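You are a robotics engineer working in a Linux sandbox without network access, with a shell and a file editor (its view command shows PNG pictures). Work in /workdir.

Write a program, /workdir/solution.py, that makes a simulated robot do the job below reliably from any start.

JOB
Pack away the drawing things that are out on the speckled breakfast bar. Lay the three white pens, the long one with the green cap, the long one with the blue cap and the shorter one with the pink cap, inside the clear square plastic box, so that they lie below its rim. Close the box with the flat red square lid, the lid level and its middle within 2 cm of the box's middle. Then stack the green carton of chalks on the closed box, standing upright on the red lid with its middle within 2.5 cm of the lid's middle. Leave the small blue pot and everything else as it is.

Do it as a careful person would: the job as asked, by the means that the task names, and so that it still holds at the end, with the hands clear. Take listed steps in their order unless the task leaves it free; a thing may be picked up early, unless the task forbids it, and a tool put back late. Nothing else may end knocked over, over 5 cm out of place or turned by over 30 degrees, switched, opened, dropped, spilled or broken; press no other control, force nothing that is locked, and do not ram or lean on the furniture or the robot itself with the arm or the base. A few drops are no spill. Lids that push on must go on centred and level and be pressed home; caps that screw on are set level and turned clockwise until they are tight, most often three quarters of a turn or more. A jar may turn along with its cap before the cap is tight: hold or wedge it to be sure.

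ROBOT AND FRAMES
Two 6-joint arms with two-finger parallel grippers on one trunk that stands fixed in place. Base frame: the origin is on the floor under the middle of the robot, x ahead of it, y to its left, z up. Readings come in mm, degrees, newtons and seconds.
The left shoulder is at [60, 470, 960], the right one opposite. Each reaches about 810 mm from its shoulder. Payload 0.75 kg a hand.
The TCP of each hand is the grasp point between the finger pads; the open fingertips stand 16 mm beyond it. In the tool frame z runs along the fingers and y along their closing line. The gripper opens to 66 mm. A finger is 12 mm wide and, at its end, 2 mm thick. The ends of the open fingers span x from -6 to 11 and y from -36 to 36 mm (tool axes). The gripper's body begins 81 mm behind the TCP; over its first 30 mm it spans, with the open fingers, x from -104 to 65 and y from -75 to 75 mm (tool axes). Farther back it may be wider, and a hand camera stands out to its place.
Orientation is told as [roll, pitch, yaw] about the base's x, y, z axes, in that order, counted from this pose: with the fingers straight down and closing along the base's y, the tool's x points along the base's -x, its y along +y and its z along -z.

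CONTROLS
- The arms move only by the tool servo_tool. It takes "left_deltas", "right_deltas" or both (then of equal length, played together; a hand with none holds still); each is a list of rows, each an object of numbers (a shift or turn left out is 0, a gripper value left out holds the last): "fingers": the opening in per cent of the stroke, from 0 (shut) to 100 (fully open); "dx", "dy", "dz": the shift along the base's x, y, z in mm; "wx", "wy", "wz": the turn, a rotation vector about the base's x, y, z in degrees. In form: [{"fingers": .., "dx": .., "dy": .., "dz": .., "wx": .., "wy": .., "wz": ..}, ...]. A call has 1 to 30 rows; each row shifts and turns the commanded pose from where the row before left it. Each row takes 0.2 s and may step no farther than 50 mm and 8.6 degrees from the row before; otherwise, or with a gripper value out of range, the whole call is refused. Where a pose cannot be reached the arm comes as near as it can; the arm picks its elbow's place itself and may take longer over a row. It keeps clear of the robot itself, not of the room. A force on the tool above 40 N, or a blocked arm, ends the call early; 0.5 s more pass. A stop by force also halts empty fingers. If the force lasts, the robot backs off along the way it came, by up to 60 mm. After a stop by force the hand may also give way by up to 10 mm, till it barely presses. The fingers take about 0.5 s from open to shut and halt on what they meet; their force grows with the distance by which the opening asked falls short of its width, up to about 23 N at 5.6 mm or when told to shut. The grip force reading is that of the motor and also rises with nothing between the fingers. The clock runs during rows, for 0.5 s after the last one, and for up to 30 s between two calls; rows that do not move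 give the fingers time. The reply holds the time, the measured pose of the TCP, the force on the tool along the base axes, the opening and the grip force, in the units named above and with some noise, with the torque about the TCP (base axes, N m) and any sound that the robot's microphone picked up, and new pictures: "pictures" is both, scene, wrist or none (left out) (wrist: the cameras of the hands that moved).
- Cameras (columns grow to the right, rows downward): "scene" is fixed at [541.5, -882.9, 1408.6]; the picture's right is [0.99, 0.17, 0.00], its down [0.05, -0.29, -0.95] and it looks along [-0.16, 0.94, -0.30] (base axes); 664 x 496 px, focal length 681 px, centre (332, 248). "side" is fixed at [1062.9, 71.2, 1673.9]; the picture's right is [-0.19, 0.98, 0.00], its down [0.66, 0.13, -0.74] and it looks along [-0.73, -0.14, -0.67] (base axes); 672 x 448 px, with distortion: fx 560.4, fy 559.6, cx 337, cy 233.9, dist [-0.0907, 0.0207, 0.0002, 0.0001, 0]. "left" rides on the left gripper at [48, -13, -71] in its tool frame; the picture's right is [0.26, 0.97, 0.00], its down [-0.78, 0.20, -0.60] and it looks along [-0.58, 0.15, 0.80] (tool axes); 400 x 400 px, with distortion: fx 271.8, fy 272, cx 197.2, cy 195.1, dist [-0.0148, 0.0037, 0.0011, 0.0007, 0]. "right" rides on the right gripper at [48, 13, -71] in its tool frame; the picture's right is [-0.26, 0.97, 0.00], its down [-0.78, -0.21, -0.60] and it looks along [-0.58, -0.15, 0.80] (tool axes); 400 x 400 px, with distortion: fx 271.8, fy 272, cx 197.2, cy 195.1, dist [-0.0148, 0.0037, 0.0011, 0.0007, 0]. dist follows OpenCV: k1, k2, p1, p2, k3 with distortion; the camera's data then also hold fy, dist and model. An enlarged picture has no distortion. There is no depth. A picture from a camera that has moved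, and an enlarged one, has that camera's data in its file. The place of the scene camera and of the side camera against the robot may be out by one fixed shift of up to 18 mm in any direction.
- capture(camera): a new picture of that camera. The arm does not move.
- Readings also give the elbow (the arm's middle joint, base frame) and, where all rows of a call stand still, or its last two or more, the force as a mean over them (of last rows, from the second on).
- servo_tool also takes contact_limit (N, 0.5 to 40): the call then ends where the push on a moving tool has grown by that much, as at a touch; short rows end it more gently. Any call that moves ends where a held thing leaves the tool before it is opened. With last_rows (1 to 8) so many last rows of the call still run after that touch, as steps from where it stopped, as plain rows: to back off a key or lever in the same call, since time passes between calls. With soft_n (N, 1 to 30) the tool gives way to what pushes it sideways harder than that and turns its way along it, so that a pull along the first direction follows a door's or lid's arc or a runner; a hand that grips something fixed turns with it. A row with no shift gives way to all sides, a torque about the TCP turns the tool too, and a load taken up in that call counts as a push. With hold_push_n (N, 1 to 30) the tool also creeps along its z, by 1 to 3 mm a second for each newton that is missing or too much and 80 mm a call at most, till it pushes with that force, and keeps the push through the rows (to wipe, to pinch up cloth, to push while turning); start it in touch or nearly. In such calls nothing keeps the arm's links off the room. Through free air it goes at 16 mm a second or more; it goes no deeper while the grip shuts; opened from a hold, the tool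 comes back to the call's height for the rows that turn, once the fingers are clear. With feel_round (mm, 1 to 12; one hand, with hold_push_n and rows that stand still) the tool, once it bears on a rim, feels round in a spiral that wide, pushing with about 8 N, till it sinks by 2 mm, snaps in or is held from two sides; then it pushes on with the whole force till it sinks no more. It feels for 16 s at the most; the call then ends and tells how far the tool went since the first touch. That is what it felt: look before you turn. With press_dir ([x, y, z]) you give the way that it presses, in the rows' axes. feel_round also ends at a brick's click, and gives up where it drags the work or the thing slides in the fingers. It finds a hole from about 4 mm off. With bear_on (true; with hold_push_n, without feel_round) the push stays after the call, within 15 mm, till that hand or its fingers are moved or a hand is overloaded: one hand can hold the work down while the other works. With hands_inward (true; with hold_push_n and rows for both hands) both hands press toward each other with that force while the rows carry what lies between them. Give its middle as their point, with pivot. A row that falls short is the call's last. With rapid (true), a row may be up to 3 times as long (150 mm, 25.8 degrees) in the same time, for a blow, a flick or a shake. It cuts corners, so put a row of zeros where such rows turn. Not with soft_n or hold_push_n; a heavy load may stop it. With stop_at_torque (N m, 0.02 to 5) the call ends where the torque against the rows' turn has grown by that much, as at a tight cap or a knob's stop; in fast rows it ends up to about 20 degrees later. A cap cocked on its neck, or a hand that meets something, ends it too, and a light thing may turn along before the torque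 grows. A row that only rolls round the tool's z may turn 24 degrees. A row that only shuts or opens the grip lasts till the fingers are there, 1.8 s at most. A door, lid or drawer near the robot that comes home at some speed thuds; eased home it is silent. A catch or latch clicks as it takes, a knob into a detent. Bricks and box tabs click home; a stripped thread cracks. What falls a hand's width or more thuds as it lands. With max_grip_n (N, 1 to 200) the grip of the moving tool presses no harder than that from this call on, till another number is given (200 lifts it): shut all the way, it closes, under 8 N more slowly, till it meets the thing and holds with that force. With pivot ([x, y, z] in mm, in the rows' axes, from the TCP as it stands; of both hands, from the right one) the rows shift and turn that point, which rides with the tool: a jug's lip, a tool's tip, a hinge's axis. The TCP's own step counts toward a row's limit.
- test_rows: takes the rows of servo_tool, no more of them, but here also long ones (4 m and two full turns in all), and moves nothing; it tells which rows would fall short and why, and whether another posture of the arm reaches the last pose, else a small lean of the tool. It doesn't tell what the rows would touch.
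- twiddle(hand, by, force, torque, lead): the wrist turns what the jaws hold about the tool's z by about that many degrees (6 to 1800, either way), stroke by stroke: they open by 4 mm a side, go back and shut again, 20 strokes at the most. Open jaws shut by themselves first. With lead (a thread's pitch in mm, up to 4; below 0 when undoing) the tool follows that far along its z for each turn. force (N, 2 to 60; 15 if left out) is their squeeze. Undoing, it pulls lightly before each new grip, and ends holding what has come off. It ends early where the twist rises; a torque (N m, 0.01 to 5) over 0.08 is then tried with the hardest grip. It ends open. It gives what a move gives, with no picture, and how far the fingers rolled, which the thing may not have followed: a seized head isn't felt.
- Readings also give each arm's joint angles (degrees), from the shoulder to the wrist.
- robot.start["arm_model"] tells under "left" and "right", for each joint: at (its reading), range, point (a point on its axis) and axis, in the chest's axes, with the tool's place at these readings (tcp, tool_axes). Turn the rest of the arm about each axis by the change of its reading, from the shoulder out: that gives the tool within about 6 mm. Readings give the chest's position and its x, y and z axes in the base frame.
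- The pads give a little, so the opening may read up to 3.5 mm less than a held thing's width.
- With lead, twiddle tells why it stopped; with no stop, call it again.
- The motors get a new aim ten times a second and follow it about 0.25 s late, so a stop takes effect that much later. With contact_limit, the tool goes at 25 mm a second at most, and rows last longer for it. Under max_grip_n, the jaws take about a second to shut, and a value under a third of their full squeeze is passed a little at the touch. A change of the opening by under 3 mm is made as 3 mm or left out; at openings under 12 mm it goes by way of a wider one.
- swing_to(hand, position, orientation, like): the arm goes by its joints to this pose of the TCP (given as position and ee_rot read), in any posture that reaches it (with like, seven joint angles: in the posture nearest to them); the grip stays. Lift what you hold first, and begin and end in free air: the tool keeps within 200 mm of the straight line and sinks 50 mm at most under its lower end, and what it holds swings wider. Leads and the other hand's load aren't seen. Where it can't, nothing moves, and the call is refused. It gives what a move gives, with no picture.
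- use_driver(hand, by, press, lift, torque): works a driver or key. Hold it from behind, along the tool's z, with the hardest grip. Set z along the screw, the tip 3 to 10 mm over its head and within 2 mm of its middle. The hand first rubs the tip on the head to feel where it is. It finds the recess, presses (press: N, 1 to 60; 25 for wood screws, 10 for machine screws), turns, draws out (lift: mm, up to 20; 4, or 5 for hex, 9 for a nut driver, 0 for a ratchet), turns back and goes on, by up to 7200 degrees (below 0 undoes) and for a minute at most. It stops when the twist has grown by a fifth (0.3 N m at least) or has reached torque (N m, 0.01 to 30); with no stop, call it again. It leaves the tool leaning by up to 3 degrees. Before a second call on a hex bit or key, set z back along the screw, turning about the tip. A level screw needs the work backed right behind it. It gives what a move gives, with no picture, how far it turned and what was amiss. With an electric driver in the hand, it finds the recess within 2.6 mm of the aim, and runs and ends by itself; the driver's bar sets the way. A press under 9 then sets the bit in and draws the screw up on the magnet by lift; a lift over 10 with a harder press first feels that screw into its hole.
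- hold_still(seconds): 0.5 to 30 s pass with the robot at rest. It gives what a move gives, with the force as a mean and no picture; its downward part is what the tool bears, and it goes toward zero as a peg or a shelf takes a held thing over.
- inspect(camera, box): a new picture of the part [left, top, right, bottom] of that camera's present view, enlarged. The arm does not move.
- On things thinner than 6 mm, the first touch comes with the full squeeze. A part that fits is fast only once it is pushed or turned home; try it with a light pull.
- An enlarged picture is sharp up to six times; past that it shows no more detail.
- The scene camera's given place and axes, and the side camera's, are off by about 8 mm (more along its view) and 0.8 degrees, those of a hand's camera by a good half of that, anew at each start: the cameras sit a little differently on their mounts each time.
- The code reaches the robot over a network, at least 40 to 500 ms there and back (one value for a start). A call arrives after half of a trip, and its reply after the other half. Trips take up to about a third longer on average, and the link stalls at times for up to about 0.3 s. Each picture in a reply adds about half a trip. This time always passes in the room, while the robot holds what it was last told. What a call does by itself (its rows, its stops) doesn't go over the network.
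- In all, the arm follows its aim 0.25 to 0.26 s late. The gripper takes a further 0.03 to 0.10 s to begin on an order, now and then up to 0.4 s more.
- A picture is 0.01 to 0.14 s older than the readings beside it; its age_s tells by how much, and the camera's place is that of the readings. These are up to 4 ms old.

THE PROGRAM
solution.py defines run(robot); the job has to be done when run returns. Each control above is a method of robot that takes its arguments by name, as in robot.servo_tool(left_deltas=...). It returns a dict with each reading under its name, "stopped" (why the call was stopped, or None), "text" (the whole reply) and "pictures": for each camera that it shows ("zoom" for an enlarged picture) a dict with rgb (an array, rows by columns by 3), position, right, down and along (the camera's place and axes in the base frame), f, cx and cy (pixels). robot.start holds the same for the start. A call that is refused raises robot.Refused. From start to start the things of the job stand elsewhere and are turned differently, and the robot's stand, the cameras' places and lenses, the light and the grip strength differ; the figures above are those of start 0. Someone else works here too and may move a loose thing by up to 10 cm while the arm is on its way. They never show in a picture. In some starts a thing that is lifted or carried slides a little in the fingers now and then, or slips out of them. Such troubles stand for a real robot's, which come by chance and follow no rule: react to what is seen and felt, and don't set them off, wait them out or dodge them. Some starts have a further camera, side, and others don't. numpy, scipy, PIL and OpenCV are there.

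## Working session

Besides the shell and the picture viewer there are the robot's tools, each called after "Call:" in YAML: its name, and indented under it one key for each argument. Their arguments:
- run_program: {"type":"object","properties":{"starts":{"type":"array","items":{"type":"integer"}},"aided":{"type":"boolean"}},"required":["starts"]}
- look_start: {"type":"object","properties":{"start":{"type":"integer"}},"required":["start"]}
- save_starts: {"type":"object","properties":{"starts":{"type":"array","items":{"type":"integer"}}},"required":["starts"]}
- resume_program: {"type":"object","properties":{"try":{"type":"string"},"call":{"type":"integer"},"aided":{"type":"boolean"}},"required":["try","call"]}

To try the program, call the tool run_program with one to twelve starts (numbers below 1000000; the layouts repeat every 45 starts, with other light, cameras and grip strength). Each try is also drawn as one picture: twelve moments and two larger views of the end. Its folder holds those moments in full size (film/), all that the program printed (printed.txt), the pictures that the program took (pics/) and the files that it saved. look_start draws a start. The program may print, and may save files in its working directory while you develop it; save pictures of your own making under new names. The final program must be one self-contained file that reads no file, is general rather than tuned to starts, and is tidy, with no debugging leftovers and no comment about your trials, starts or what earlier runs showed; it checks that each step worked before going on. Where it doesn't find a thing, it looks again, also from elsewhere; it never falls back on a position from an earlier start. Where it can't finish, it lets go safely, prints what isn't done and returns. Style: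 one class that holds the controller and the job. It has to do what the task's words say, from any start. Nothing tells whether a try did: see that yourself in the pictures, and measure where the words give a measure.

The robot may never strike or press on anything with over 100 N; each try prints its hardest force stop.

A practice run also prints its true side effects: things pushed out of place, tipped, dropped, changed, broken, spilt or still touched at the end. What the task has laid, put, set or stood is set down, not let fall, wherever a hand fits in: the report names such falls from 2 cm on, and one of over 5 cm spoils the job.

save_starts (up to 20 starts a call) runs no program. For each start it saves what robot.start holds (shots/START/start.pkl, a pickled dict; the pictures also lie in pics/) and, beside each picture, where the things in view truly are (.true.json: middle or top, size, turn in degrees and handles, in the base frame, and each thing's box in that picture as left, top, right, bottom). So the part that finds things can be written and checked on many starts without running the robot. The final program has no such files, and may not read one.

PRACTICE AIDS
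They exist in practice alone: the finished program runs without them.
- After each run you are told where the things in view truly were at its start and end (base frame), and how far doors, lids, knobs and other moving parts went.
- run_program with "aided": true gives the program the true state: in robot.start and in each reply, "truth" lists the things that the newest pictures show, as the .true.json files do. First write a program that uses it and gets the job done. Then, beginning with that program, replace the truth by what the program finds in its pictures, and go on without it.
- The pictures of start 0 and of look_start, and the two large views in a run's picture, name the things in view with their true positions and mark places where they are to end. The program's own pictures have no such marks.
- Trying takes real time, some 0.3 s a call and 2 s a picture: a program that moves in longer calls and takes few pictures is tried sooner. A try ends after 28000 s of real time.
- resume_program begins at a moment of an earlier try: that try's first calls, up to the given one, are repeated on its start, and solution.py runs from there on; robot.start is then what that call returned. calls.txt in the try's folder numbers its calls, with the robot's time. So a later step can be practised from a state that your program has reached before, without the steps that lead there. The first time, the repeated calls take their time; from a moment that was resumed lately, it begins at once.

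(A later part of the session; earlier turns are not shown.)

```bash
cd /workdir && cat src/a_head.py src/b_kin.py
```

```text
"""Pack three pens into a clear box, close it with its lid and stand a carton on top.

The arms' readings are off by degrees, so every hand picture is placed against a map of the
bar's speckles. That calibrates the arms and gives the places of all things in one frame, in
which the bar's top lies at z = BAR. Lengths are in mm, angles in degrees, poses 4 x 4 matrices.
"""
from collections import Counter
from contextlib import suppress
from types import SimpleNamespace as Record

import cv2
import numpy as np
from scipy.linalg import block_diag
from scipy.spatial.transform import Rotation

HANDS = ("left", "right")
MIRROR = {"left": -1.0, "right": 1.0}
OTHER = {"left": "right", "right": "left"}
UP = np.array([0.0, 0.0, 1.0])
TOOL_DOWN = np.diag([-1.0, 1.0, -1.0])
TOOL_IN_FLANGE = np.array([[0.0, 0.0, 1.0], [0.0, 1.0, 0.0], [-1.0, 0.0, 0.0]])
UPPER_ARM, ELBOW_OFFSET, FOREARM, WRIST = 300.0, 59.55, 300.0, 199.7
JOINT_LOW = np.array([-160.0, -70.0, 24.0, -168.0, 14.0, -168.0])
JOINT_HIGH = np.array([160.0, 64.0, 166.0, 168.0, 120.0, 168.0])
JOINT_COST = np.array([1.0, 1.0, 0.8, 0.5, 0.6, 0.35])
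REST = np.array([25.0, -38.0, 102.0, 0.0, 105.0, 0.0])
FRICTION = np.array([0.17, 0.5, 0.4, 0.1, 0.22, 0.2])
FRICTION_PER_TORQUE = np.array([0.0, 0.085, 0.0, 0.0, 0.0, 0.0])
SAG = np.array([0.0, 0.21, 0.1, 0.7, 0.5, 0.0])
STROKE, TIP, FINGER_MIDDLE = 66.0, 16.0, 3.0

BAR = 910.0
MAP_ORIGIN, MAP_SHAPE = np.array([150.0, -700.0]), (800, 1300)
PATCH = 13
WORK_MIDDLE, WORK_REACH = np.array([520.0, 0.0]), np.array([280.0, 470.0])

PENS = {"green": (135.0, 13.0, 38.0), "blue": (135.0, 13.0, 38.0), "pink": (96.0, 14.0, 27.0)}
BOX, BOX_HEIGHT, BOX_WALL, BOX_CORNER, BOX_TAPER = 150.0, 70.0, 3.0, 11.5, 3.5
LID, PLATE, PLUG, PLUG_DEPTH = 156.0, 7.5, 136.0, 5.5
POT, POT_HEIGHT = 100.0, 50.0
CARTON = np.array([88.0, 39.0, 180.0])
THINGS = ("lid", "carton", "box", *PENS)
LID_BITE, LID_SLOPE, CARTON_GRIP = 22.0, 2.4, 12.0
LEVEL, LOOSE = np.diag([1, 1, 0.001, 0.001, 0.001, 0.7]), np.diag([1, 1, 0.7, 0.6, 0.6, 0.7])
IN_GRIP = np.diag([10.0, 1.5, 10.0, 2.0, 8.0, 1.5])
PATIENCE = 16
SWELL = {"red": (-0.4, 0.2), "white": (0.6, 0.6)}
HALVES = {"box": np.array([BOX, BOX, BOX_HEIGHT]) / 2, "lid": np.array([LID, LID, PLATE + PLUG_DEPTH]) / 2,
          "pot": np.array([POT, POT, POT_HEIGHT]) / 2, "carton": CARTON / 2,
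          **{name: np.array([length, width, width]) / 2 for name, (length, width, _) in PENS.items()}}


class Trouble(Exception):
    """A step cannot go on as it was planned."""


def about(axis, angle):
    """Rotations about a coordinate axis (0, 1 or 2) by any array of angles."""
    a = np.radians(np.asarray(angle, float))
    i, j = (axis + 1) % 3, (axis + 2) % 3
    m = np.zeros(a.shape + (3, 3))
    m[..., axis, axis] = 1.0
    m[..., i, i] = m[..., j, j] = np.cos(a)
    m[..., j, i] = np.sin(a)
    m[..., i, j] = -np.sin(a)
    return m


def turn(vector):
    flat = Rotation.from_rotvec(np.radians(vector).reshape(-1, 3)).as_matrix()
    return flat.reshape(np.shape(vector) + (3,))


def turn_of(matrix):
    flat = Rotation.from_matrix(matrix.reshape(-1, 3, 3)).as_rotvec(degrees=True)
    return flat.reshape(matrix.shape[:-1])


def pose(position=(0.0, 0.0, 0.0), rotation=np.eye(3)):
    position, rotation = np.asarray(position, float), np.asarray(rotation, float)
    t = np.zeros(np.broadcast_shapes(position.shape[:-1], rotation.shape[:-2]) + (4, 4))
    t[..., :3, :3], t[..., :3, 3], t[..., 3, 3] = rotation, position, 1.0
    return t


def moved(t, shift, spin=None):
    """The pose shifted, and turned about its own origin, along the base's axes."""
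    rotation = t[..., :3, :3] if spin is None else turn(spin) @ t[..., :3, :3]
    return pose(t[..., :3, 3] + shift, rotation)


def offset(a, b):
    """The shift and the turn that take pose a to pose b, as six numbers."""
    spin = turn_of(b[..., :3, :3] @ np.swapaxes(a[..., :3, :3], -1, -2))
    return np.concatenate([b[..., :3, 3] - a[..., :3, 3], spin], -1)


def carry(t, points):
    """Points given in the frame of t, in the frame that t is given in."""
    return points @ np.swapaxes(t[..., :3, :3], -1, -2) + t[..., None, :3, 3]


def grid(*axes):
    return np.stack(np.meshgrid(*axes, indexing="ij"), -1).reshape(-1, len(axes)).astype(float)


def unit(v):
    return v / np.linalg.norm(v, axis=-1, keepdims=True)


def heading(angle):
    return about(2, angle)[..., 0]


def yaw_of(t):
    return np.degrees(np.arctan2(t[..., 1, 0], t[..., 0, 0]))


def levelled(t, height):
    return pose([t[0, 3], t[1, 3], height], about(2, yaw_of(t)))


def wrap(angle, period):
    return (angle + period / 2) % period - period / 2


def ramp(value, low, high):
    return np.clip((value - low) / (high - low), 0, 1)


def corners(half):
    return grid(*([-h, h] for h in half))


def blur(image, sigma):
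    return cv2.GaussianBlur(image, (0, 0), sigma)


def shrink(mask, size):
    return cv2.erode(mask.astype(np.uint8), np.ones((size, size), np.uint8)) > 0


class Packer:
    """The controller of both arms and the job."""

    def __init__(self, robot):
        self.robot = robot
        self.reading = dict(robot.start)
        self.random = np.random.default_rng(1)
        self.shoulder, self.command, self.given_mount = {}, {}, {}
        for hand in HANDS:
            joint = robot.start["arm_model"][hand]["point"][1]
            self.shoulder[hand] = np.add(robot.start["chest position"], joint)
            self.command[hand] = self.read_pose(hand)
            self.given_mount[hand] = np.linalg.inv(self.command[hand]) @ self.camera_pose(
                robot.start["pictures"][hand])
        self.arm_error = {hand: np.zeros(21) for hand in HANDS}
        self.slack = {hand: np.zeros(6) for hand in HANDS}
        self.drift, self.held = dict.fromkeys(HANDS), dict.fromkeys(HANDS)
        self.tint = dict.fromkeys(HANDS, (0.06, -0.21))
        self.bar_shift = 0.0
        self.edge = 250.0
        self.map = None
        self.things = {}
        self.packed, self.lost = set(), set()
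        self.alarms = Counter()
        self.looked_from = {hand: [] for hand in HANDS}
        self.way_out = dict.fromkeys(HANDS)
        self.box_pushed = np.zeros(3)
        self.fences, self.been = {}, []

    # ------------------------------------------------------------------ kinematics

    def chain(self, hand, q):
        """The tool's pose as read, and a point on and the axis of every joint."""
        q, m = np.asarray(q, float), MIRROR[hand]
        waist = about(2, m * q[..., 0])
        upper = waist @ about(1, q[..., 1])
        fore = upper @ about(1, q[..., 2] - 90)
        bent = fore @ about(0, m * q[..., 3]) @ about(1, q[..., 4])
        flange = bent @ about(0, m * q[..., 5])
        elbow = self.shoulder[hand] + upper @ [ELBOW_OFFSET, 0, UPPER_ARM]
        wrist = elbow + FOREARM * fore[..., 0]
        shoulder = np.broadcast_to(self.shoulder[hand], elbow.shape)
        points = np.stack([shoulder, shoulder, elbow, wrist, wrist, wrist], -2)
        axes = np.stack([m * waist[..., 2], upper[..., 1], fore[..., 1], m * fore[..., 0],
                         bent[..., 1], m * flange[..., 0]], -2)
        return pose(wrist + WRIST * flange[..., 0], flange @ TOOL_IN_FLANGE), points, axes

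    def inverse(self, hand, t):
        """Joint angles with the wrist bent forward; out of reach, the elbow comes out below 0."""
        m, upper = MIRROR[hand], np.hypot(UPPER_ARM, ELBOW_OFFSET)
        w = t[..., :3, 3] - WRIST * t[..., :3, 2] - self.shoulder[hand]
        far = np.linalg.norm(w, axis=-1)
        azimuth = np.degrees(np.arctan2(w[..., 1], w[..., 0]))
        rise = np.degrees(np.arcsin(w[..., 2] / far))
        above, below = (np.degrees(np.arccos(np.clip((a * a + far * far - b * b) / (2 * a * far), -1, 1)))
                        for a, b in ((upper, FOREARM), (FOREARM, upper)))
        shoulder = np.degrees(np.arctan2(UPPER_ARM, ELBOW_OFFSET)) - rise - above
        elbow = 90 - shoulder - rise + below
        fore = about(2, azimuth) @ about(1, shoulder + elbow - 90)
        r = np.swapaxes(fore, -1, -2) @ t[..., :3, :3] @ TOOL_IN_FLANGE.T
        wrist = np.degrees([np.arctan2(r[..., 1, 0], -r[..., 2, 0]), np.arccos(np.clip(r[..., 0, 0], -1, 1)),
                            np.arctan2(r[..., 0, 1], r[..., 0, 2])])
        elbow = np.where(far < upper + FOREARM, elbow, -1.0)
        return np.stack([m * azimuth, shoulder, elbow, m * wrist[0], wrist[1], m * wrist[2]], -1)

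    def weight_torque(self, hand, q):
        t, points, axes = self.chain(hand, q)
        elbow, wrist = points[..., 2, :], points[..., 3, :]
        links = ((0.3 * points[..., 0, :] + 0.7 * elbow, 0.8, 2), ((elbow + wrist) / 2, 0.75, 3),
                 (wrist + 80 * t[..., :3, 2] - 10 * t[..., :3, 0], 0.75, 6))
        torque = np.zeros(np.shape(q))
        for centre, mass, n in links:
            moment = np.cross(centre[..., None, :] - points[..., :n, :], -9.81e-3 * mass * UP)
            torque[..., :n] += np.sum(moment * axes[..., :n, :], -1)
        return torque

    def joint_error(self, hand, q, error):
        """How far the joints truly are from their readings: an offset, and bending under weight."""
        return error[:6] + error[6:12] * self.weight_torque(hand, q)

    def mount(self, hand, error=None):
        """The pose of the hand's camera in the tool's frame."""
        error = self.arm_error[hand] if error is None else error
        return moved(self.given_mount[hand], error[15:18], error[18:21])

    def model_tool(self, hand, q, error):
        t = self.chain(hand, q + self.joint_error(hand, q, error))[0]
        return moved(t, error[12:15] + self.bar_shift * UP)

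    def local_drift(self, hand, q):
        """What the hand's last picture added to the arm model; it fades away from there."""
        if self.drift[hand] is None:
            return np.zeros(np.shape(q))
        at, drift = self.drift[hand]
        return drift * np.exp(-np.sum(((q - at) * JOINT_COST / 45) ** 2, -1))[..., None]

    def tool_at(self, hand, q):
        """Where the fingers truly are at these joint readings."""
        drift = self.local_drift(hand, q)
        return moved(self.model_tool(hand, q, self.arm_error[hand]), drift[..., :3], drift[..., 3:])

    def joints_for(self, hand, tool):
        """The joint readings at which the fingers truly are at this pose."""
        error = self.arm_error[hand]
        q = self.inverse(hand, tool) - error[:6]
        for _ in range(2):
            drift = self.local_drift(hand, q)
            bare = moved(tool, -drift[..., :3] - error[12:15] - self.bar_shift * UP, -drift[..., 3:])
            q = self.inverse(hand, bare) - self.joint_error(hand, q, error)
        return q

    @staticmethod
    def leeway(q):
        """Degrees left to the nearest end of the joints' working ranges."""
        return np.minimum(q - JOINT_LOW, JOINT_HIGH - q).min(-1)

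    def read_pose(self, hand):
        rotation = Rotation.from_euler("xyz", self.reading[hand + "_ee_rot"], degrees=True).as_matrix()
        return pose(self.reading[hand + "_position"], rotation @ TOOL_DOWN)

    def joints(self, hand):
        coarse = np.delete(np.array(self.reading[hand + "_joint angles"], float), 2)
        fine = self.inverse(hand, self.read_pose(hand))
        return fine if np.abs(fine - coarse).max() < 0.6 else coarse

    def tool(self, hand):
        return self.tool_at(hand, self.joints(hand))

    def gap(self, hand):
        return float(self.reading[hand + "_finger_gap"])

    # ------------------------------------------------------------------ clearance

    @staticmethod
    def finger_points(gap, side, depths):
        """Points round one finger at these depths (0 is its tip, 1 its widest part)."""
        s, across, outer = grid(depths, [0, 0.5, 1], [0, 1]).T
        x = (-2 - (26 - 8 * outer) * s) * (1 - across) + (8 + (23 - 8 * outer) * s) * across
        return np.c_[x, side * (gap / 2 + 7 * s + outer * (2 + 23 * s)), TIP - 71 * s]

    def hand_points(self, hand, gap):
        """Balls (x, y, z, radius) in the tool's frame that cover the hand."""
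        fingers = np.vstack([self.finger_points(gap, side, np.linspace(0, 1, 13)) for side in (-1, 1)])
        parts = [(fingers, (TIP - fingers[:, 2]) / 70),
                 (grid([-22, 0, 22], [-gap / 2 - 30, gap / 2 + 30], [-68]), 2),
                 (grid([-15, 15], np.linspace(-68, 68, 11), [-88, -99]), 8),
                 (np.array([[53, 14 * MIRROR[hand], -76], [35, 14 * MIRROR[hand], -82]]), 16),
                 (grid([-90, -65], [-11, 11], [-103, -122]), 18),
                 (grid([-35, 0], [0], [-125, -160]), 36)]
        return np.vstack([np.c_[points, np.broadcast_to(radius, len(points))] for points, radius in parts])

    def arm_blocks(self, hand):
        """Name -> pose and half sizes of blocks that cover an arm as it stands."""
        tool, (_, points, axes) = self.tool(hand), self.chain(hand, self.joints(hand))
        parts = {"fingertips": ([3, 0, 0], [14, self.gap(hand) / 2 + 13, 16]),
                 "fingers": ([3, 0, -48], [28, self.gap(hand) / 2 + 30, 32]),
                 "rail": ([0, 0, -93], [22, 76, 13]), "palm": ([-18, 0, -102], [88, 32, 40]),
                 "wrist": ([0, 0, -185], [42, 42, 55])}
        blocks = {name: (tool @ pose(middle), np.array(half)) for name, (middle, half) in parts.items()}
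        for name, a, b, size in (("upper arm", points[0], points[2], 60), ("forearm", points[2], points[3], 42)):
            frame = np.c_[unit(b - a), axes[2], np.cross(unit(b - a), axes[2])]
            blocks[name] = (pose((a + b) / 2, frame), np.array([UPPER_ARM / 2 + 35, size, size]))
        return blocks

    def thing_blocks(self, skip=()):
        for hand, load in self.held.items():
            if load:
                self.things[load.name] = self.tool(hand) @ load.pose
        return {name: (t, HALVES[name]) for name, t in self.things.items() if name not in skip}

    @staticmethod
    def block_distance(points, t, half, rounding=0.0):
        """The signed distance from a block, whose upright edges may be rounded."""
        d = np.abs((points - t[:3, 3]) @ t[:3, :3]) - half
        x, y, z = d[..., 0] + rounding, d[..., 1] + rounding, d[..., 2]
        side = np.hypot(np.maximum(x, 0), np.maximum(y, 0)) + np.minimum(np.maximum(x, y), 0) - rounding
        return np.hypot(np.maximum(side, 0), np.maximum(z, 0)) + np.minimum(np.maximum(side, z), 0)

    def box_distance(self, points, inside):
        """The distance from the box taken as solid or, for what goes inside, as a well."""
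        t, half = self.things["box"], HALVES["box"]
        outer = self.block_distance(points, t, half, BOX_CORNER)
        if not inside:
            return outer
        shaft = -self.block_distance(points, t, half + [-BOX_WALL, -BOX_WALL, 1000], BOX_CORNER - BOX_WALL)
        above = points[..., 2] - t[2, 3] - half[2]
        shaft += BOX_TAPER * np.minimum(above, 0) / BOX_HEIGHT
        return np.where(above > 0, np.maximum(outer, np.hypot(np.maximum(shaft, 0), above)), shaft)

    @staticmethod
    def rod_distance(points, a, b):
        along, rel = (b - a)[..., None, :], points - a[..., None, :]
        s = np.clip(np.sum(rel * along, -1) / np.sum(along * along, -1), 0, 1)
        return np.linalg.norm(rel - s[..., None] * along, axis=-1)

    def clearance(self, hand, q, gap=None, skip=(), low=False, inside=False, load=None, alone=False):
        """The least distance of the arm and its load from everything else, per row of joints.

        With low, the fingertips and the load may come down to the bar; with inside, into the box.
        With alone, the other arm is left out.
        """
        q = np.atleast_2d(q)
        if len(q) == 0:
            return np.zeros(0)
        if len(q) > 400:
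            return np.concatenate([self.clearance(hand, part, gap, skip, low, inside, load, alone)
                                   for part in np.array_split(q, len(q) // 400 + 1)])
        tool, joints = self.tool_at(hand, q), self.chain(hand, q)[1]
        balls = self.hand_points(hand, self.gap(hand) if gap is None else gap)
        may_be_low = balls[:, 2] > -25
        load = load or self.held[hand]
        if load:
            points = carry(load.pose, grid(*(np.linspace(-h, h, 2 + int(h / 10)) for h in HALVES[load.name])))
            balls = np.vstack([balls, np.c_[points, np.zeros(len(points))]])
            may_be_low, skip = np.r_[may_be_low, np.ones(len(points), bool)], (*skip, load.name)
        own = carry(tool, balls[:, :3])
        shoulder, elbow, wrist = joints[:, 0], joints[:, 2], joints[:, 3]
        to_self = np.minimum(self.rod_distance(own, shoulder - 90 * UP, shoulder - 60 * UP) - 85,
                             self.rod_distance(own, shoulder, elbow) - 45)
        to_forearm = self.rod_distance(own, elbow, 0.3 * elbow + 0.7 * wrist) - 22
        least = (np.minimum(to_self, 3 * to_forearm - 2 * balls[:, 3]) - balls[:, 3]).min(-1)
        s = np.linspace(0, 1, 7)[:, None]
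        links = [elbow[:, None] * (1 - s) + end[:, None] * s for end in (wrist, (shoulder + elbow) / 2)]
        points = np.concatenate([own] + links, 1)
        radius = np.r_[balls[:, 3], np.full(2 * len(s), 42.0)]
        blocks = {"bar": (pose([self.edge + 600, 0, BAR - 300]), [600, 1500, 300]),
                  "stand": (pose([-40, 0, 735]), [190, 650, 100]), "mast": (pose([-195, 0, 1200]), [45, 45, 400]),
                  **self.fences, **self.thing_blocks(skip), **({} if alone else self.arm_blocks(OTHER[hand]))}
        for name, (t, half) in blocks.items():
            d = (self.box_distance(points, inside) if name == "box" else self.block_distance(points, t, half)) - radius
            if name == "bar" and low:
                d[:, :len(balls)] += 30 * may_be_low
            least = np.minimum(least, d.min(-1))
        return least

    # ------------------------------------------------------------------ motion

    def call(self, control, **arguments):
        try:
            reply = getattr(self.robot, control)(**arguments)
        except self.robot.Refused as refusal:
            raise Trouble(f"{control} was refused: {refusal}") from refusal
        self.reading.update(reply)
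        return reply

    def send(self, hand, poses, **options):
        """Command a list of poses, one a row; False where the arm stopped or fell short."""
        for first in range(0, len(poses), 30):
            part = np.array([self.command[hand], *poses[first:first + 30]])
            rows = [dict(zip(("dx", "dy", "dz", "wx", "wy", "wz"), map(float, step)))
                    for step in offset(part[:-1], part[1:])]
            reply = self.call("servo_tool", **{hand + "_deltas": rows}, **options)
            self.command[hand] = part[-1]
            if reply["stopped"] or "out of reach" in reply["text"]:
                self.command[hand], self.slack[hand] = self.read_pose(hand), np.zeros(6)
                return False
        return True

    def follow(self, hand, path, step=30.0):
        """Go through joint readings, leading each joint by what its friction holds back."""
        path = np.vstack([self.joints(hand), path])
        fine = np.vstack([np.linspace(a, b, 8, endpoint=False) for a, b in zip(path, path[1:])] + [path[-1]])
        tools = self.chain(hand, fine)[0]
        moves = offset(tools[:-1], tools[1:])
        effort = np.maximum.reduce([np.linalg.norm(moves[:, :3], axis=1) / step,
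                                    np.linalg.norm(moves[:, 3:], axis=1) / min(6.5, step / 3.5),
                                    np.abs(np.diff(fine, axis=0)).max(1) / 7]) + 1e-9
        total = np.r_[0, np.cumsum(effort)]
        rows = int(np.ceil(total[-1]))
        ease = [0.4, 0.7] if rows > 3 else []
        marks = np.cumsum([0, *ease, *np.ones(rows - len(ease) // 2), *ease[::-1]])
        qs = np.stack([np.interp(marks * total[-1] / marks[-1], total, joint) for joint in fine.T], -1)
        slack = [self.slack[hand]]
        for change in np.diff(qs, axis=0):
            slack.append(np.clip(slack[-1] + change / 0.15, -1, 1))
        torque = self.weight_torque(hand, qs)
        lag = SAG * torque - np.array(slack) * (FRICTION + FRICTION_PER_TORQUE * np.abs(torque))
        aims, last = self.chain(hand, qs - lag)[0], self.command[hand]
        aims = pose(aims[:, :3, 3] + last[:3, 3] - aims[0, :3, 3], aims[:, :3, :3] @ aims[0, :3, :3].T @ last[:3, :3])
        poses = []
        for t in aims[1:]:
            move = offset(last, t)
            n = int(max(np.linalg.norm(move[:3]) / 48, np.linalg.norm(move[3:]) / 8.3)) + 1
            poses += [moved(last, move[:3] * k / n, move[3:] * k / n) for k in range(1, n + 1)]
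            last = t
        self.slack[hand] = slack[-1]
        if not self.send(hand, poses + [last]):
            self.check_hold()
            raise Trouble(f"the {hand} arm was stopped on its way")

    def settle(self, hand, tool, within, tries):
        """Trim the joints till the fingers are at this pose or get no nearer; returns the distance left."""
        before = np.inf
        for attempt in range(tries + 1):
            miss = offset(self.tool(hand), tool)
            left = max(np.linalg.norm(miss[:3]), 1.3 * np.linalg.norm(miss[3:]))
            if left < within * (1 + 0.15 * attempt) or attempt == tries or left > max(0.8 * before, 3):
                return left
            before = left
            self.follow(hand, self.joints_for(hand, tool), step=10)

    def line(self, hand, start, end, spacing=12.0):
        """Joint readings along a straight move of the tool."""
        move = offset(start, end)
        n = int(max(np.linalg.norm(move[:3]), 3 * np.linalg.norm(move[3:])) / spacing) + 1
        s = np.linspace(0, 1, n + 1)[1:, None]
        return self.joints_for(hand, moved(start, s * move[:3], s * move[3:]))

    def slide(self, hand, tool, step=15.0):
        """Move the tool straight to a pose."""
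        path = self.line(hand, self.tool(hand), tool)
        jumps = np.abs(np.diff(np.vstack([self.joints(hand), path]), axis=0))
        if self.leeway(path).min() < -5 or jumps.max() > 40:
            raise Trouble(f"the {hand} arm cannot move straight to there")
        self.follow(hand, path, step)

    def route(self, hand, goal, margin, straight):
        """Joint readings along a free way, or None; with straight, the tool moves in straight lines."""
        start = self.joints(hand)
        ends = np.minimum(self.clearance(hand, [start, goal]), margin)
        tips = self.tool_at(hand, np.array([start, goal]))

        def path_through(stops):
            path = [start[None]]
            for a, b in zip(stops, stops[1:]):
                if straight:
                    q = self.line(hand, *self.tool_at(hand, np.array([a, b])))
                    if self.leeway(q).min() < -3 or np.abs(np.diff(np.vstack([a, q, b]), axis=0)).max() > 25:
                        return None
                else:
                    q = np.linspace(a, b, int(np.abs((b - a) * JOINT_COST).max() / 2) + 2)[1:]
                away = np.linalg.norm(self.tool_at(hand, q)[:, None, :3, 3] - tips[:, :3, 3], axis=-1)
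                if np.any(self.clearance(hand, q) < np.minimum(margin, (ends - 2 + 0.12 * away).min(-1))):
                    return None
                path.append(q)
            return np.vstack(path)[1:]

        path = path_through([start, goal])
        if path is not None:
            return path
        shifts = self.random.uniform([-130, -60, 0], [20, 60, 190], (180, 1, 3)) * self.random.uniform(0.2, 1, (180, 1, 1))
        shifts[:60, :, :2] *= 0.15
        share = self.random.uniform(0, 0.4, (180, 2, 1)) * [[1], [-1]] + [[0], [1]]
        share[::3] = [[0], [1]]
        base, move = (start + share * (goal - start)).reshape(-1, 6), share.reshape(-1, 1) * offset(*tips)
        tools = moved(tips[0], move[:, :3], move[:, 3:]) if straight else self.tool_at(hand, base)
        vias = self.joints_for(hand, moved(tools, np.repeat(shifts, 2, 1).reshape(-1, 3)))
        vias = np.clip(vias, np.minimum(JOINT_LOW + 2, base), np.maximum(JOINT_HIGH - 2, base)).reshape(-1, 2, 6)
        if not straight:
            vias = np.concatenate([vias, [[(1 - a) * start + a * REST, (1 - b) * goal + b * REST]
                                          for a, b in grid([0.3, 0.6, 1], [0.3, 0.6, 1])]])
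        vias = vias[self.clearance(hand, vias.reshape(-1, 6)).reshape(-1, 2).min(-1) > 0.8 * margin]
        ways = sorted((np.array([start, *via, goal]) for via in vias),
                      key=lambda way: np.linalg.norm(np.diff(way, axis=0) * JOINT_COST, axis=1).sum())
        return next((path for path in map(path_through, ways) if path is not None), None)

    def withdraw(self, hand):
        """Take a hand that is among things back out the way it was meant to leave."""
        tool, self.way_out[hand] = self.way_out[hand], None
        if tool is not None:
            self.slide(hand, tool, 12)

    def travel(self, hand, goal):
        """Go to these joint readings round everything; a load is carried slowly, and level if it can be."""
        self.withdraw(hand)
        loaded = self.held[hand] is not None
        for straight, margin in [(True, 18), (True, 10)] * loaded + [(False, 22), (False, 11)]:
            path = self.route(hand, goal, margin, straight)
            if path is not None:
                return self.follow(hand, path, 20.0 if loaded else 35.0)
        raise Trouble(f"the {hand} arm has no free way")

    def rest(self, hand):
        if np.abs(self.joints(hand) - REST).max() > 6:
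            self.travel(hand, REST)

    def set_gap(self, hand, gap, force=200.0):
        if abs(self.gap(hand) - gap) > 1:
            rows = [{"fingers": float(np.clip(100 * gap / STROKE, 0, 100))}, {"dx": 0.0}]
            self.call("servo_tool", **{hand + "_deltas": rows}, max_grip_n=force)
```

```bash
cd /workdir && cat src/c_map.py
```

```text
    # ------------------------------------------------------------------ pictures and the map

    @staticmethod
    def camera_pose(picture):
        axes = np.array([picture["right"], picture["down"], picture["along"]], float).T
        return pose(picture["position"], Rotation.from_matrix(axes).as_matrix())

    @staticmethod
    def lens(picture):
        return np.array([[picture["f"], 0, picture["cx"]], [0, picture.get("fy", picture["f"]), picture["cy"]],
                         [0, 0, 1]], float)

    def make_view(self, hand, picture):
        """A hand's picture without distortion, placed by the arm model."""
        lens, rgb = self.lens(picture), np.ascontiguousarray(picture["rgb"], np.uint8)
        if "dist" in picture:
            maps = cv2.initUndistortRectifyMap(lens, np.array(picture["dist"], float), None, lens,
                                               rgb.shape[1::-1], cv2.CV_32FC1)
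            rgb = cv2.remap(rgb, *maps, cv2.INTER_CUBIC, borderMode=cv2.BORDER_REPLICATE)
        view = Record(hand=hand, rgb=rgb, lens=lens, q=self.joints(hand), gap=self.gap(hand), placed=False)
        view.pose = self.tool_at(hand, view.q) @ self.mount(hand)
        view.open, view.blocks = self.open_part(view), self.arm_blocks(OTHER[hand])
        return view

    def open_part(self, view):
        """Where the picture is not covered by its own fingers."""
        covered = np.zeros(view.rgb.shape[:2], np.uint8)
        eye = Record(pose=self.mount(view.hand), lens=view.lens)
        for side in (-1, 1):
            base = [[-27, side * (view.gap / 2 + 6), -75], [25, side * (view.gap / 2 + 28), -42]]
            pixels = self.project(eye, np.vstack([self.finger_points(view.gap, side, [0, 0.5, 0.9]), base]))
            pixels = np.vstack([pixels, np.array(covered.shape[::-1]) * [0.5 + side, 1]])
            cv2.fillConvexPoly(covered, cv2.convexHull(np.int32(np.clip(pixels, -3000, 3000))), 1)
        return shrink(covered == 0, 7)

    @staticmethod
    def project(view, points):
        c = carry(np.linalg.inv(view.pose), np.atleast_2d(points))
        return (c @ view.lens.T)[..., :2] / np.maximum(c[..., 2:], 1.0)

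    @staticmethod
    def sample(image, pixels):
        """The image's values at these pixels; 0 outside it."""
        columns, rows = np.moveaxis(np.int32(np.clip(np.round(pixels), -1, image.shape[1::-1])), -1, 0)
        return np.pad(image, [(0, 1), (0, 1)] + [(0, 0)] * (image.ndim - 2))[rows, columns]

    @staticmethod
    def pixel_rates(view, points):
        """How the points' pixels change with a shift of the points (n x 2 x 3)."""
        c = (points - view.pose[:3, 3]) @ view.pose[:3, :3]
        rates = view.lens[:2, :2] @ (np.eye(2, 3) - c[:, :2, None] / c[:, 2:, None] * UP) / c[:, 2:, None]
        return rates @ view.pose[:3, :3].T

    @staticmethod
    def pose_rates(rates, points, origin):
        """Rates against a shift of points, widened by those against a turn about an origin."""
        return np.concatenate([rates, np.radians(np.cross((points - origin)[:, None], rates))], -1)

    @staticmethod
    def cast(view, pixels, height=BAR):
        """Where the rays through these pixels meet a level plane."""
        rays = np.c_[pixels, np.ones(len(pixels))] @ np.linalg.inv(view.lens).T @ view.pose[:3, :3].T
        return view.pose[:3, 3] + rays * (height - view.pose[2, 3]) / np.minimum(rays[:, 2:], -1e-3)

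    @staticmethod
    def map_points(cells, height=BAR):
        return np.c_[cells + MAP_ORIGIN, np.full(len(cells), height)]

    def from_above(self, view, image, height=BAR):
        """An image of the view's size, laid onto the map's grid at this height."""
        plane = np.c_[[0, 1, 0], [1, 0, 0], np.r_[MAP_ORIGIN, height] - view.pose[:3, 3]]
        return cv2.warpPerspective(image, view.lens @ view.pose[:3, :3].T @ plane, MAP_SHAPE[::-1],
                                   flags=cv2.INTER_LINEAR | cv2.WARP_INVERSE_MAP)

    def sharpness(self, view, height=BAR):
        """Per pixel, how many pixels cover a mm of a level plane there; 0 where it isn't seen."""
        rows, columns = np.indices(view.rgb.shape[:2], np.float32)
        down = -view.pose[2, :3] @ np.linalg.inv(view.lens)
        dip = np.maximum(down[0] * columns + down[1] * rows + down[2], 0)
        return (view.lens[0, 0] * dip ** 1.5 / max(view.pose[2, 3] - height, 1.0)).astype(np.float32)

    def speckles(self, view):
        """The view's fine pattern on the map's grid, and how far to trust it in each cell."""
        grey = view.rgb.astype(np.float32).mean(-1)
        spots = self.cast(view, grid(*(np.arange(2, n, 4) for n in grey.shape))[:, ::-1])
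        covered = self.hidden(view.pose[:3, 3], spots, {**self.thing_blocks(), **view.blocks})
        covered = np.kron(covered.reshape(len(grey) // 4, -1), np.ones((4, 4), bool))
        usable = shrink(view.open & ~covered & (blur(grey, 2.5) > 45), 5)
        usable[:2], usable[-2:], usable[:, :2], usable[:, -2:] = False, False, False, False
        trust = self.from_above(view, self.sharpness(view) * usable)
        seen = shrink(trust > 0.36, 5).astype(np.float32)
        grey = blur(self.from_above(view, grey), 0.9)
        mean = blur(grey * seen, 4) / (blur(seen, 4) + 1e-3)
        pattern = np.clip((grey - mean) / (mean + 10), -0.3, 0.3) * seen
        lively = shrink(cv2.blur(np.abs(pattern), (11, 11)) > 0.018, 7)
        return Record(pattern=pattern, trust=np.minimum(trust, 1.3) * seen * lively)

    def match(self, a, b, radius, most=70):
        """Cells of pattern a and the cells of pattern b that show the same speckles."""
        both = shrink((a.trust > 0) & (b.trust > 0), 2 * PATCH - 7)
        rim = PATCH + radius + 1
        cells = rim + np.argwhere(both[rim:-rim:5, rim:-rim:5]) * 5
        if len(cells) < 30:
            return np.zeros((0, 2)), np.zeros((0, 2))
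        spacing = max(10.0, np.sqrt(25 * len(cells) / most) * 1.15)
        cells = self.random.permutation(cells)
        cells = cells[np.unique(cells // spacing, axis=0, return_index=True)[1]]
        pairs = []
        for r, c in cells:
            patch = a.pattern[r - PATCH:r + PATCH + 1, c - PATCH:c + PATCH + 1]
            score = cv2.matchTemplate(b.pattern[r - rim:r + rim + 1, c - rim:c + rim + 1] + self.grain(rim),
                                      patch, cv2.TM_CCOEFF_NORMED)
            _, best, _, (j, i) = cv2.minMaxLoc(score)
            if best > 0.5 and 0 < min(i, j) and max(i, j) < len(score) - 1:
                sides = score[[i - 1, i + 1], j], score[i, [j - 1, j + 1]]
                part = [(high - low) / (4 * best - 2 * low - 2 * high + 1e-9) for low, high in sides]
                pairs.append([r, c, r + i - radius - 1 + part[0], c + j - radius - 1 + part[1]])
        pairs = np.array(pairs, float).reshape(-1, 4)
        if len(pairs) >= 10:
            good = cv2.findHomography(pairs[:, :2], pairs[:, 2:], cv2.RANSAC, 1.2 + radius / 40)[1]
            if good is not None and good.sum() >= 10:
                pairs = pairs[good[:, 0] > 0]
                return pairs[:, :2], pairs[:, 2:]
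        return np.zeros((0, 2)), np.zeros((0, 2))

    @staticmethod
    def grain(rim):
        """A faint checkerboard, which keeps blank stretches from matching everything."""
        return (np.indices((2 * rim + 1,) * 2).sum(0) % 2 * 0.004).astype(np.float32)

    def tie_views(self, views, radius, same_hand=False):
        """Pixels of pairs of views that show the same spots of the bar."""
        patterns = [self.speckles(view) for view in views]
        coarse = np.array([p.trust[::10, ::10].ravel() > 0 for p in patterns], float)
        shared, pairs = coarse @ coarse.T, set()
        for i, view in enumerate(views):
            for hand in [view.hand] if same_hand else HANDS:
                near = [j for j in np.argsort(-shared[i]) if j != i and views[j].hand == hand]
                pairs |= {(min(i, j), max(i, j)) for j in near[:3]}
        ties = []
        for i, j in sorted(pairs):
            a, b = self.match(patterns[i], patterns[j], radius, 50)
            if len(a):
                ties.append((i, j, self.project(views[i], self.map_points(a)),
                             self.project(views[j], self.map_points(b))))
        return ties

    @staticmethod
    def find_steps(image, pixels, normals, reach):
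        """How far along each normal the image falls most steeply, and by how much."""
        along = np.arange(-reach - 1.5, reach + 1.6, 0.5)[:, None, None]
        aside = np.array([-1.5, -0.5, 0.5, 1.5])[:, None] * (normals[:, None, None, ::-1] * [1, -1])
        spots = np.float32(pixels[:, None, None] + along * normals[:, None, None] + aside)
        profile = cv2.remap(image, spots.reshape(len(pixels), -1, 2), None, cv2.INTER_LINEAR,
                            borderMode=cv2.BORDER_REPLICATE).reshape(spots.shape[:3]).mean(-1)
        fall = profile[:, :-4] - profile[:, 4:]
        best = 1 + (fall[:, 1:-1] * (1 - 0.3 * np.abs(along[3:-3, 0, 0]) / reach)).argmax(1)
        low, top, high = (fall[np.arange(len(fall)), best + k] for k in (-1, 0, 1))
        part = np.clip((high - low) / np.maximum(4 * top - 2 * low - 2 * high, 1e-6), -1, 1)
        return (best - 1 + part) / 2 - reach, top

    def finger_edges(self, hand, views):
        """Points on the open fingers' outline, and where the hand's pictures show that outline."""
        own = [view for view in views if view.hand == hand]
        light = np.sort([view.rgb.max(-1) for view in own], 0)[-3:].mean(0).astype(np.float32)
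        eye, found = Record(pose=self.mount(hand), lens=own[0].lens), []
        for side in (-1, 1):
            body = self.project(eye, [FINGER_MIDDLE, side * (STROKE / 2 + 3), 4])[0]
            for start, run in (([-1.9, 0, 0], [9.9, 0, 0]), ([-1.9, 0, 0], [-14.5, 4, -40]), ([8, 2, 0], [3.3, 6.6, -16])):
                points = (start + np.linspace(0.2, 0.85, 8)[:, None] * run + [0, STROKE / 2, TIP]) * [1, side, 1]
                pixels = self.project(eye, points)
                normal = unit(pixels[-1] - pixels[0])[::-1] * [1, -1]
                normals = np.tile(normal * np.sign(normal @ (pixels[0] - body)), (len(points), 1))
                shift, fall = self.find_steps(-light, pixels, normals, 9)
                good = (fall > 15) & (np.abs(pixels - 200).max(1) < 188)
                found.append(np.c_[points, pixels + shift[:, None] * normals, normals][good])
        return eye, np.vstack(found)

    def adjust(self, views, ties, fingers):
        """Fit the views' poses and the arms' errors together to the tied pixels and the fingers' edges."""
        n = 6 * len(views)
        spread = np.r_[[2.5] * 6, 0.01, 0.12, 0.15, 0.8, 0.8, 0.3, [2.0] * 3, [6.0] * 3, [1.0] * 3]
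        spread = np.r_[spread, spread, 15.0]
        for _ in range(8):
            normal, pull = np.zeros((n + 43, n + 43)), np.zeros(n + 43)

            def add(columns, rates, miss):
                normal[np.ix_(columns, columns)] += rates.T @ rates
                pull[columns] -= rates.T @ miss

            add(n + np.arange(43), np.diag(1 / spread),
                np.r_[self.arm_error["left"], self.arm_error["right"], self.bar_shift] / spread)
            for i, j, here, there in ties:
                a, b = views[i], views[j]
                spots = self.cast(a, here)
                rays, rates = spots - a.pose[:3, 3], self.pixel_rates(b, spots)
                sliding = rates @ (np.eye(3) - rays[:, :, None] / rays[:, 2:, None] * UP)
                rates = np.concatenate([self.pose_rates(sliding, spots, a.pose[:3, 3]),
                                        -self.pose_rates(rates, spots, b.pose[:3, 3])], -1)
                miss = self.project(b, spots) - there
                size = np.linalg.norm(miss, axis=1, keepdims=True)
                weight = 1 / np.sqrt(0.3 + 0.6 * size * np.minimum(1, size / (np.median(size) + 0.1)) ** 2)
                add(np.r_[6 * i:6 * i + 6, 6 * j:6 * j + 6], (rates * weight[..., None]).reshape(-1, 12),
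                    (miss * weight).ravel())
            for k, hand in enumerate(HANDS):
                own = [i for i, view in enumerate(views) if view.hand == hand]
                q, error = np.array([views[i].q for i in own]), self.arm_error[hand]
                model, *others = (self.model_tool(hand, q, e) @ self.mount(hand, e)
                                  for e in error + 0.01 * np.eye(22, 21, -1))
                rates = np.stack([offset(model, other) / 0.01 for other in others], -1)
                for i, t, rate in zip(own, model, rates):
                    miss = offset(t, views[i].pose)
                    weight = 1 / np.array([0.7] * 3 + [0.14] * 3)
                    weight /= np.sqrt(max(1.0, np.linalg.norm(miss * weight) / 6))
                    add(np.r_[6 * i:6 * i + 6, n + 21 * k:n + 21 * k + 21, n + 42],
                        np.c_[np.eye(6), -rate, -rate[:, 14]] * weight[:, None], miss * weight)
                if fingers:
                    eye, edges = fingers[hand]
                    eye.pose, (points, pixels, normals) = self.mount(hand), np.split(edges, [3, 5], 1)
                    rates = -self.pose_rates(self.pixel_rates(eye, points), points, eye.pose[:3, 3])
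                    miss = np.sum((self.project(eye, points) - pixels) * normals, 1)
                    weight = 1 / np.sqrt(2 + miss ** 2)
                    add(n + 21 * k + np.arange(15, 21), np.sum(rates * (normals * weight[:, None])[..., None], 1),
                        miss * weight)
            step = np.linalg.solve(normal, pull)
            for view, change in zip(views, step[:n].reshape(-1, 6)):
                view.pose = moved(view.pose, change[:3], change[3:])
            self.arm_error["left"] += step[n:n + 21]
            self.arm_error["right"] += step[n + 21:n + 42]
            self.bar_shift += step[-1]

    def build_map(self, views):
        """Calibrate both arms on these views and merge them into the map of the bar."""
        for radius, same_hand in ((45, True), (45, False), (5, False)):
            ties = self.tie_views(views, radius, same_hand)
            self.adjust(views, ties, {hand: self.finger_edges(hand, views) for hand in HANDS if radius < 10})
        tints = {hand: [] for hand in HANDS}
        for i, view in enumerate(views):
            pixels = [tie[2 + tie[:2].index(i)] for tie in ties if i in tie[:2]]
            view.placed, view.open = sum(map(len, pixels)) >= 30, self.open_part(view)
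            if view.placed:
                tints[view.hand].append(self.sample(self.chroma(view, 3.0), np.vstack(pixels)))
        if min(map(len, tints.values())) < 3:
            raise Trouble("the hands' pictures do not show enough of the bar")
        self.tint = {hand: np.median(np.vstack(tints[hand]), 0) for hand in HANDS}
        self.merge_views(views)

    def merge_views(self, views):
        """Lay the views over each other; the bar's front edge is where they stop agreeing."""
        total, weight, power, alone = np.zeros((4, *MAP_SHAPE), np.float32)
        for seen in (self.speckles(view) for view in views if view.placed):
            share = seen.trust ** 3
            total, weight = total + share * seen.pattern, weight + share
            power, alone = power + share * seen.pattern ** 2, alone + (share * seen.pattern) ** 2
        self.map = Record(pattern=total / (weight + 1e-4), trust=weight)
        agreement = blur(total ** 2 - alone, 2) / (blur(weight * power - alone, 2) + 1e-5)
        bar = cv2.morphologyEx(np.uint8(agreement > 0.6), cv2.MORPH_OPEN, np.ones((25, 25), np.uint8))
        self.edge = MAP_ORIGIN[0] + np.argmax(bar.sum(1) > 70) + 2

    def place_view(self, view):
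        """Correct a view's pose against the map; returns on how many spots, 0 if it failed."""
        expected, prior = view.pose, np.diag(1 / np.array([3.0] * 3 + [0.6] * 3) ** 2)
        for radius in (24, 4):
            here, there = self.match(self.speckles(view), self.map, radius)
            if len(here) == 0:
                view.pose = expected
                return 0
            pixels, spots = self.project(view, self.map_points(here)), self.map_points(there)
            for _ in range(5):
                rates = -self.pose_rates(self.pixel_rates(view, spots), spots, view.pose[:3, 3])
                miss = self.project(view, spots) - pixels
                scale = np.linalg.norm(rates[:, :, :3], axis=(1, 2))[:, None]
                weight = 1 / np.sqrt(0.3 + (0.3 * scale) ** 2 + 0.3 * np.linalg.norm(miss, axis=1, keepdims=True))
                rates, miss = (rates * weight[..., None]).reshape(-1, 6), (miss * weight).ravel()
                step = np.linalg.solve(rates.T @ rates + prior,
                                       -rates.T @ miss - prior @ offset(expected, view.pose))
                view.pose = moved(view.pose, step[:3], step[3:])
        return len(here)

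    def snap(self, hand):
        """Take a hand's picture and, with the map, learn from it where the hand truly is."""
        view = self.make_view(hand, self.call("capture", camera=hand)["pictures"][hand])
        matches = 0 if self.map is None else self.place_view(view)
        if matches:
            view.placed = True
            model = self.model_tool(hand, view.q, self.arm_error[hand])
            self.drift[hand] = (view.q, offset(model, view.pose @ np.linalg.inv(self.mount(hand))))
            seen = self.speckles(view)
            new = (self.map.trust < 0.1) & (seen.trust > 0.5) & (matches >= 25)
            self.map.pattern[new], self.map.trust[new] = seen.pattern[new], seen.trust[new]
        return view
```

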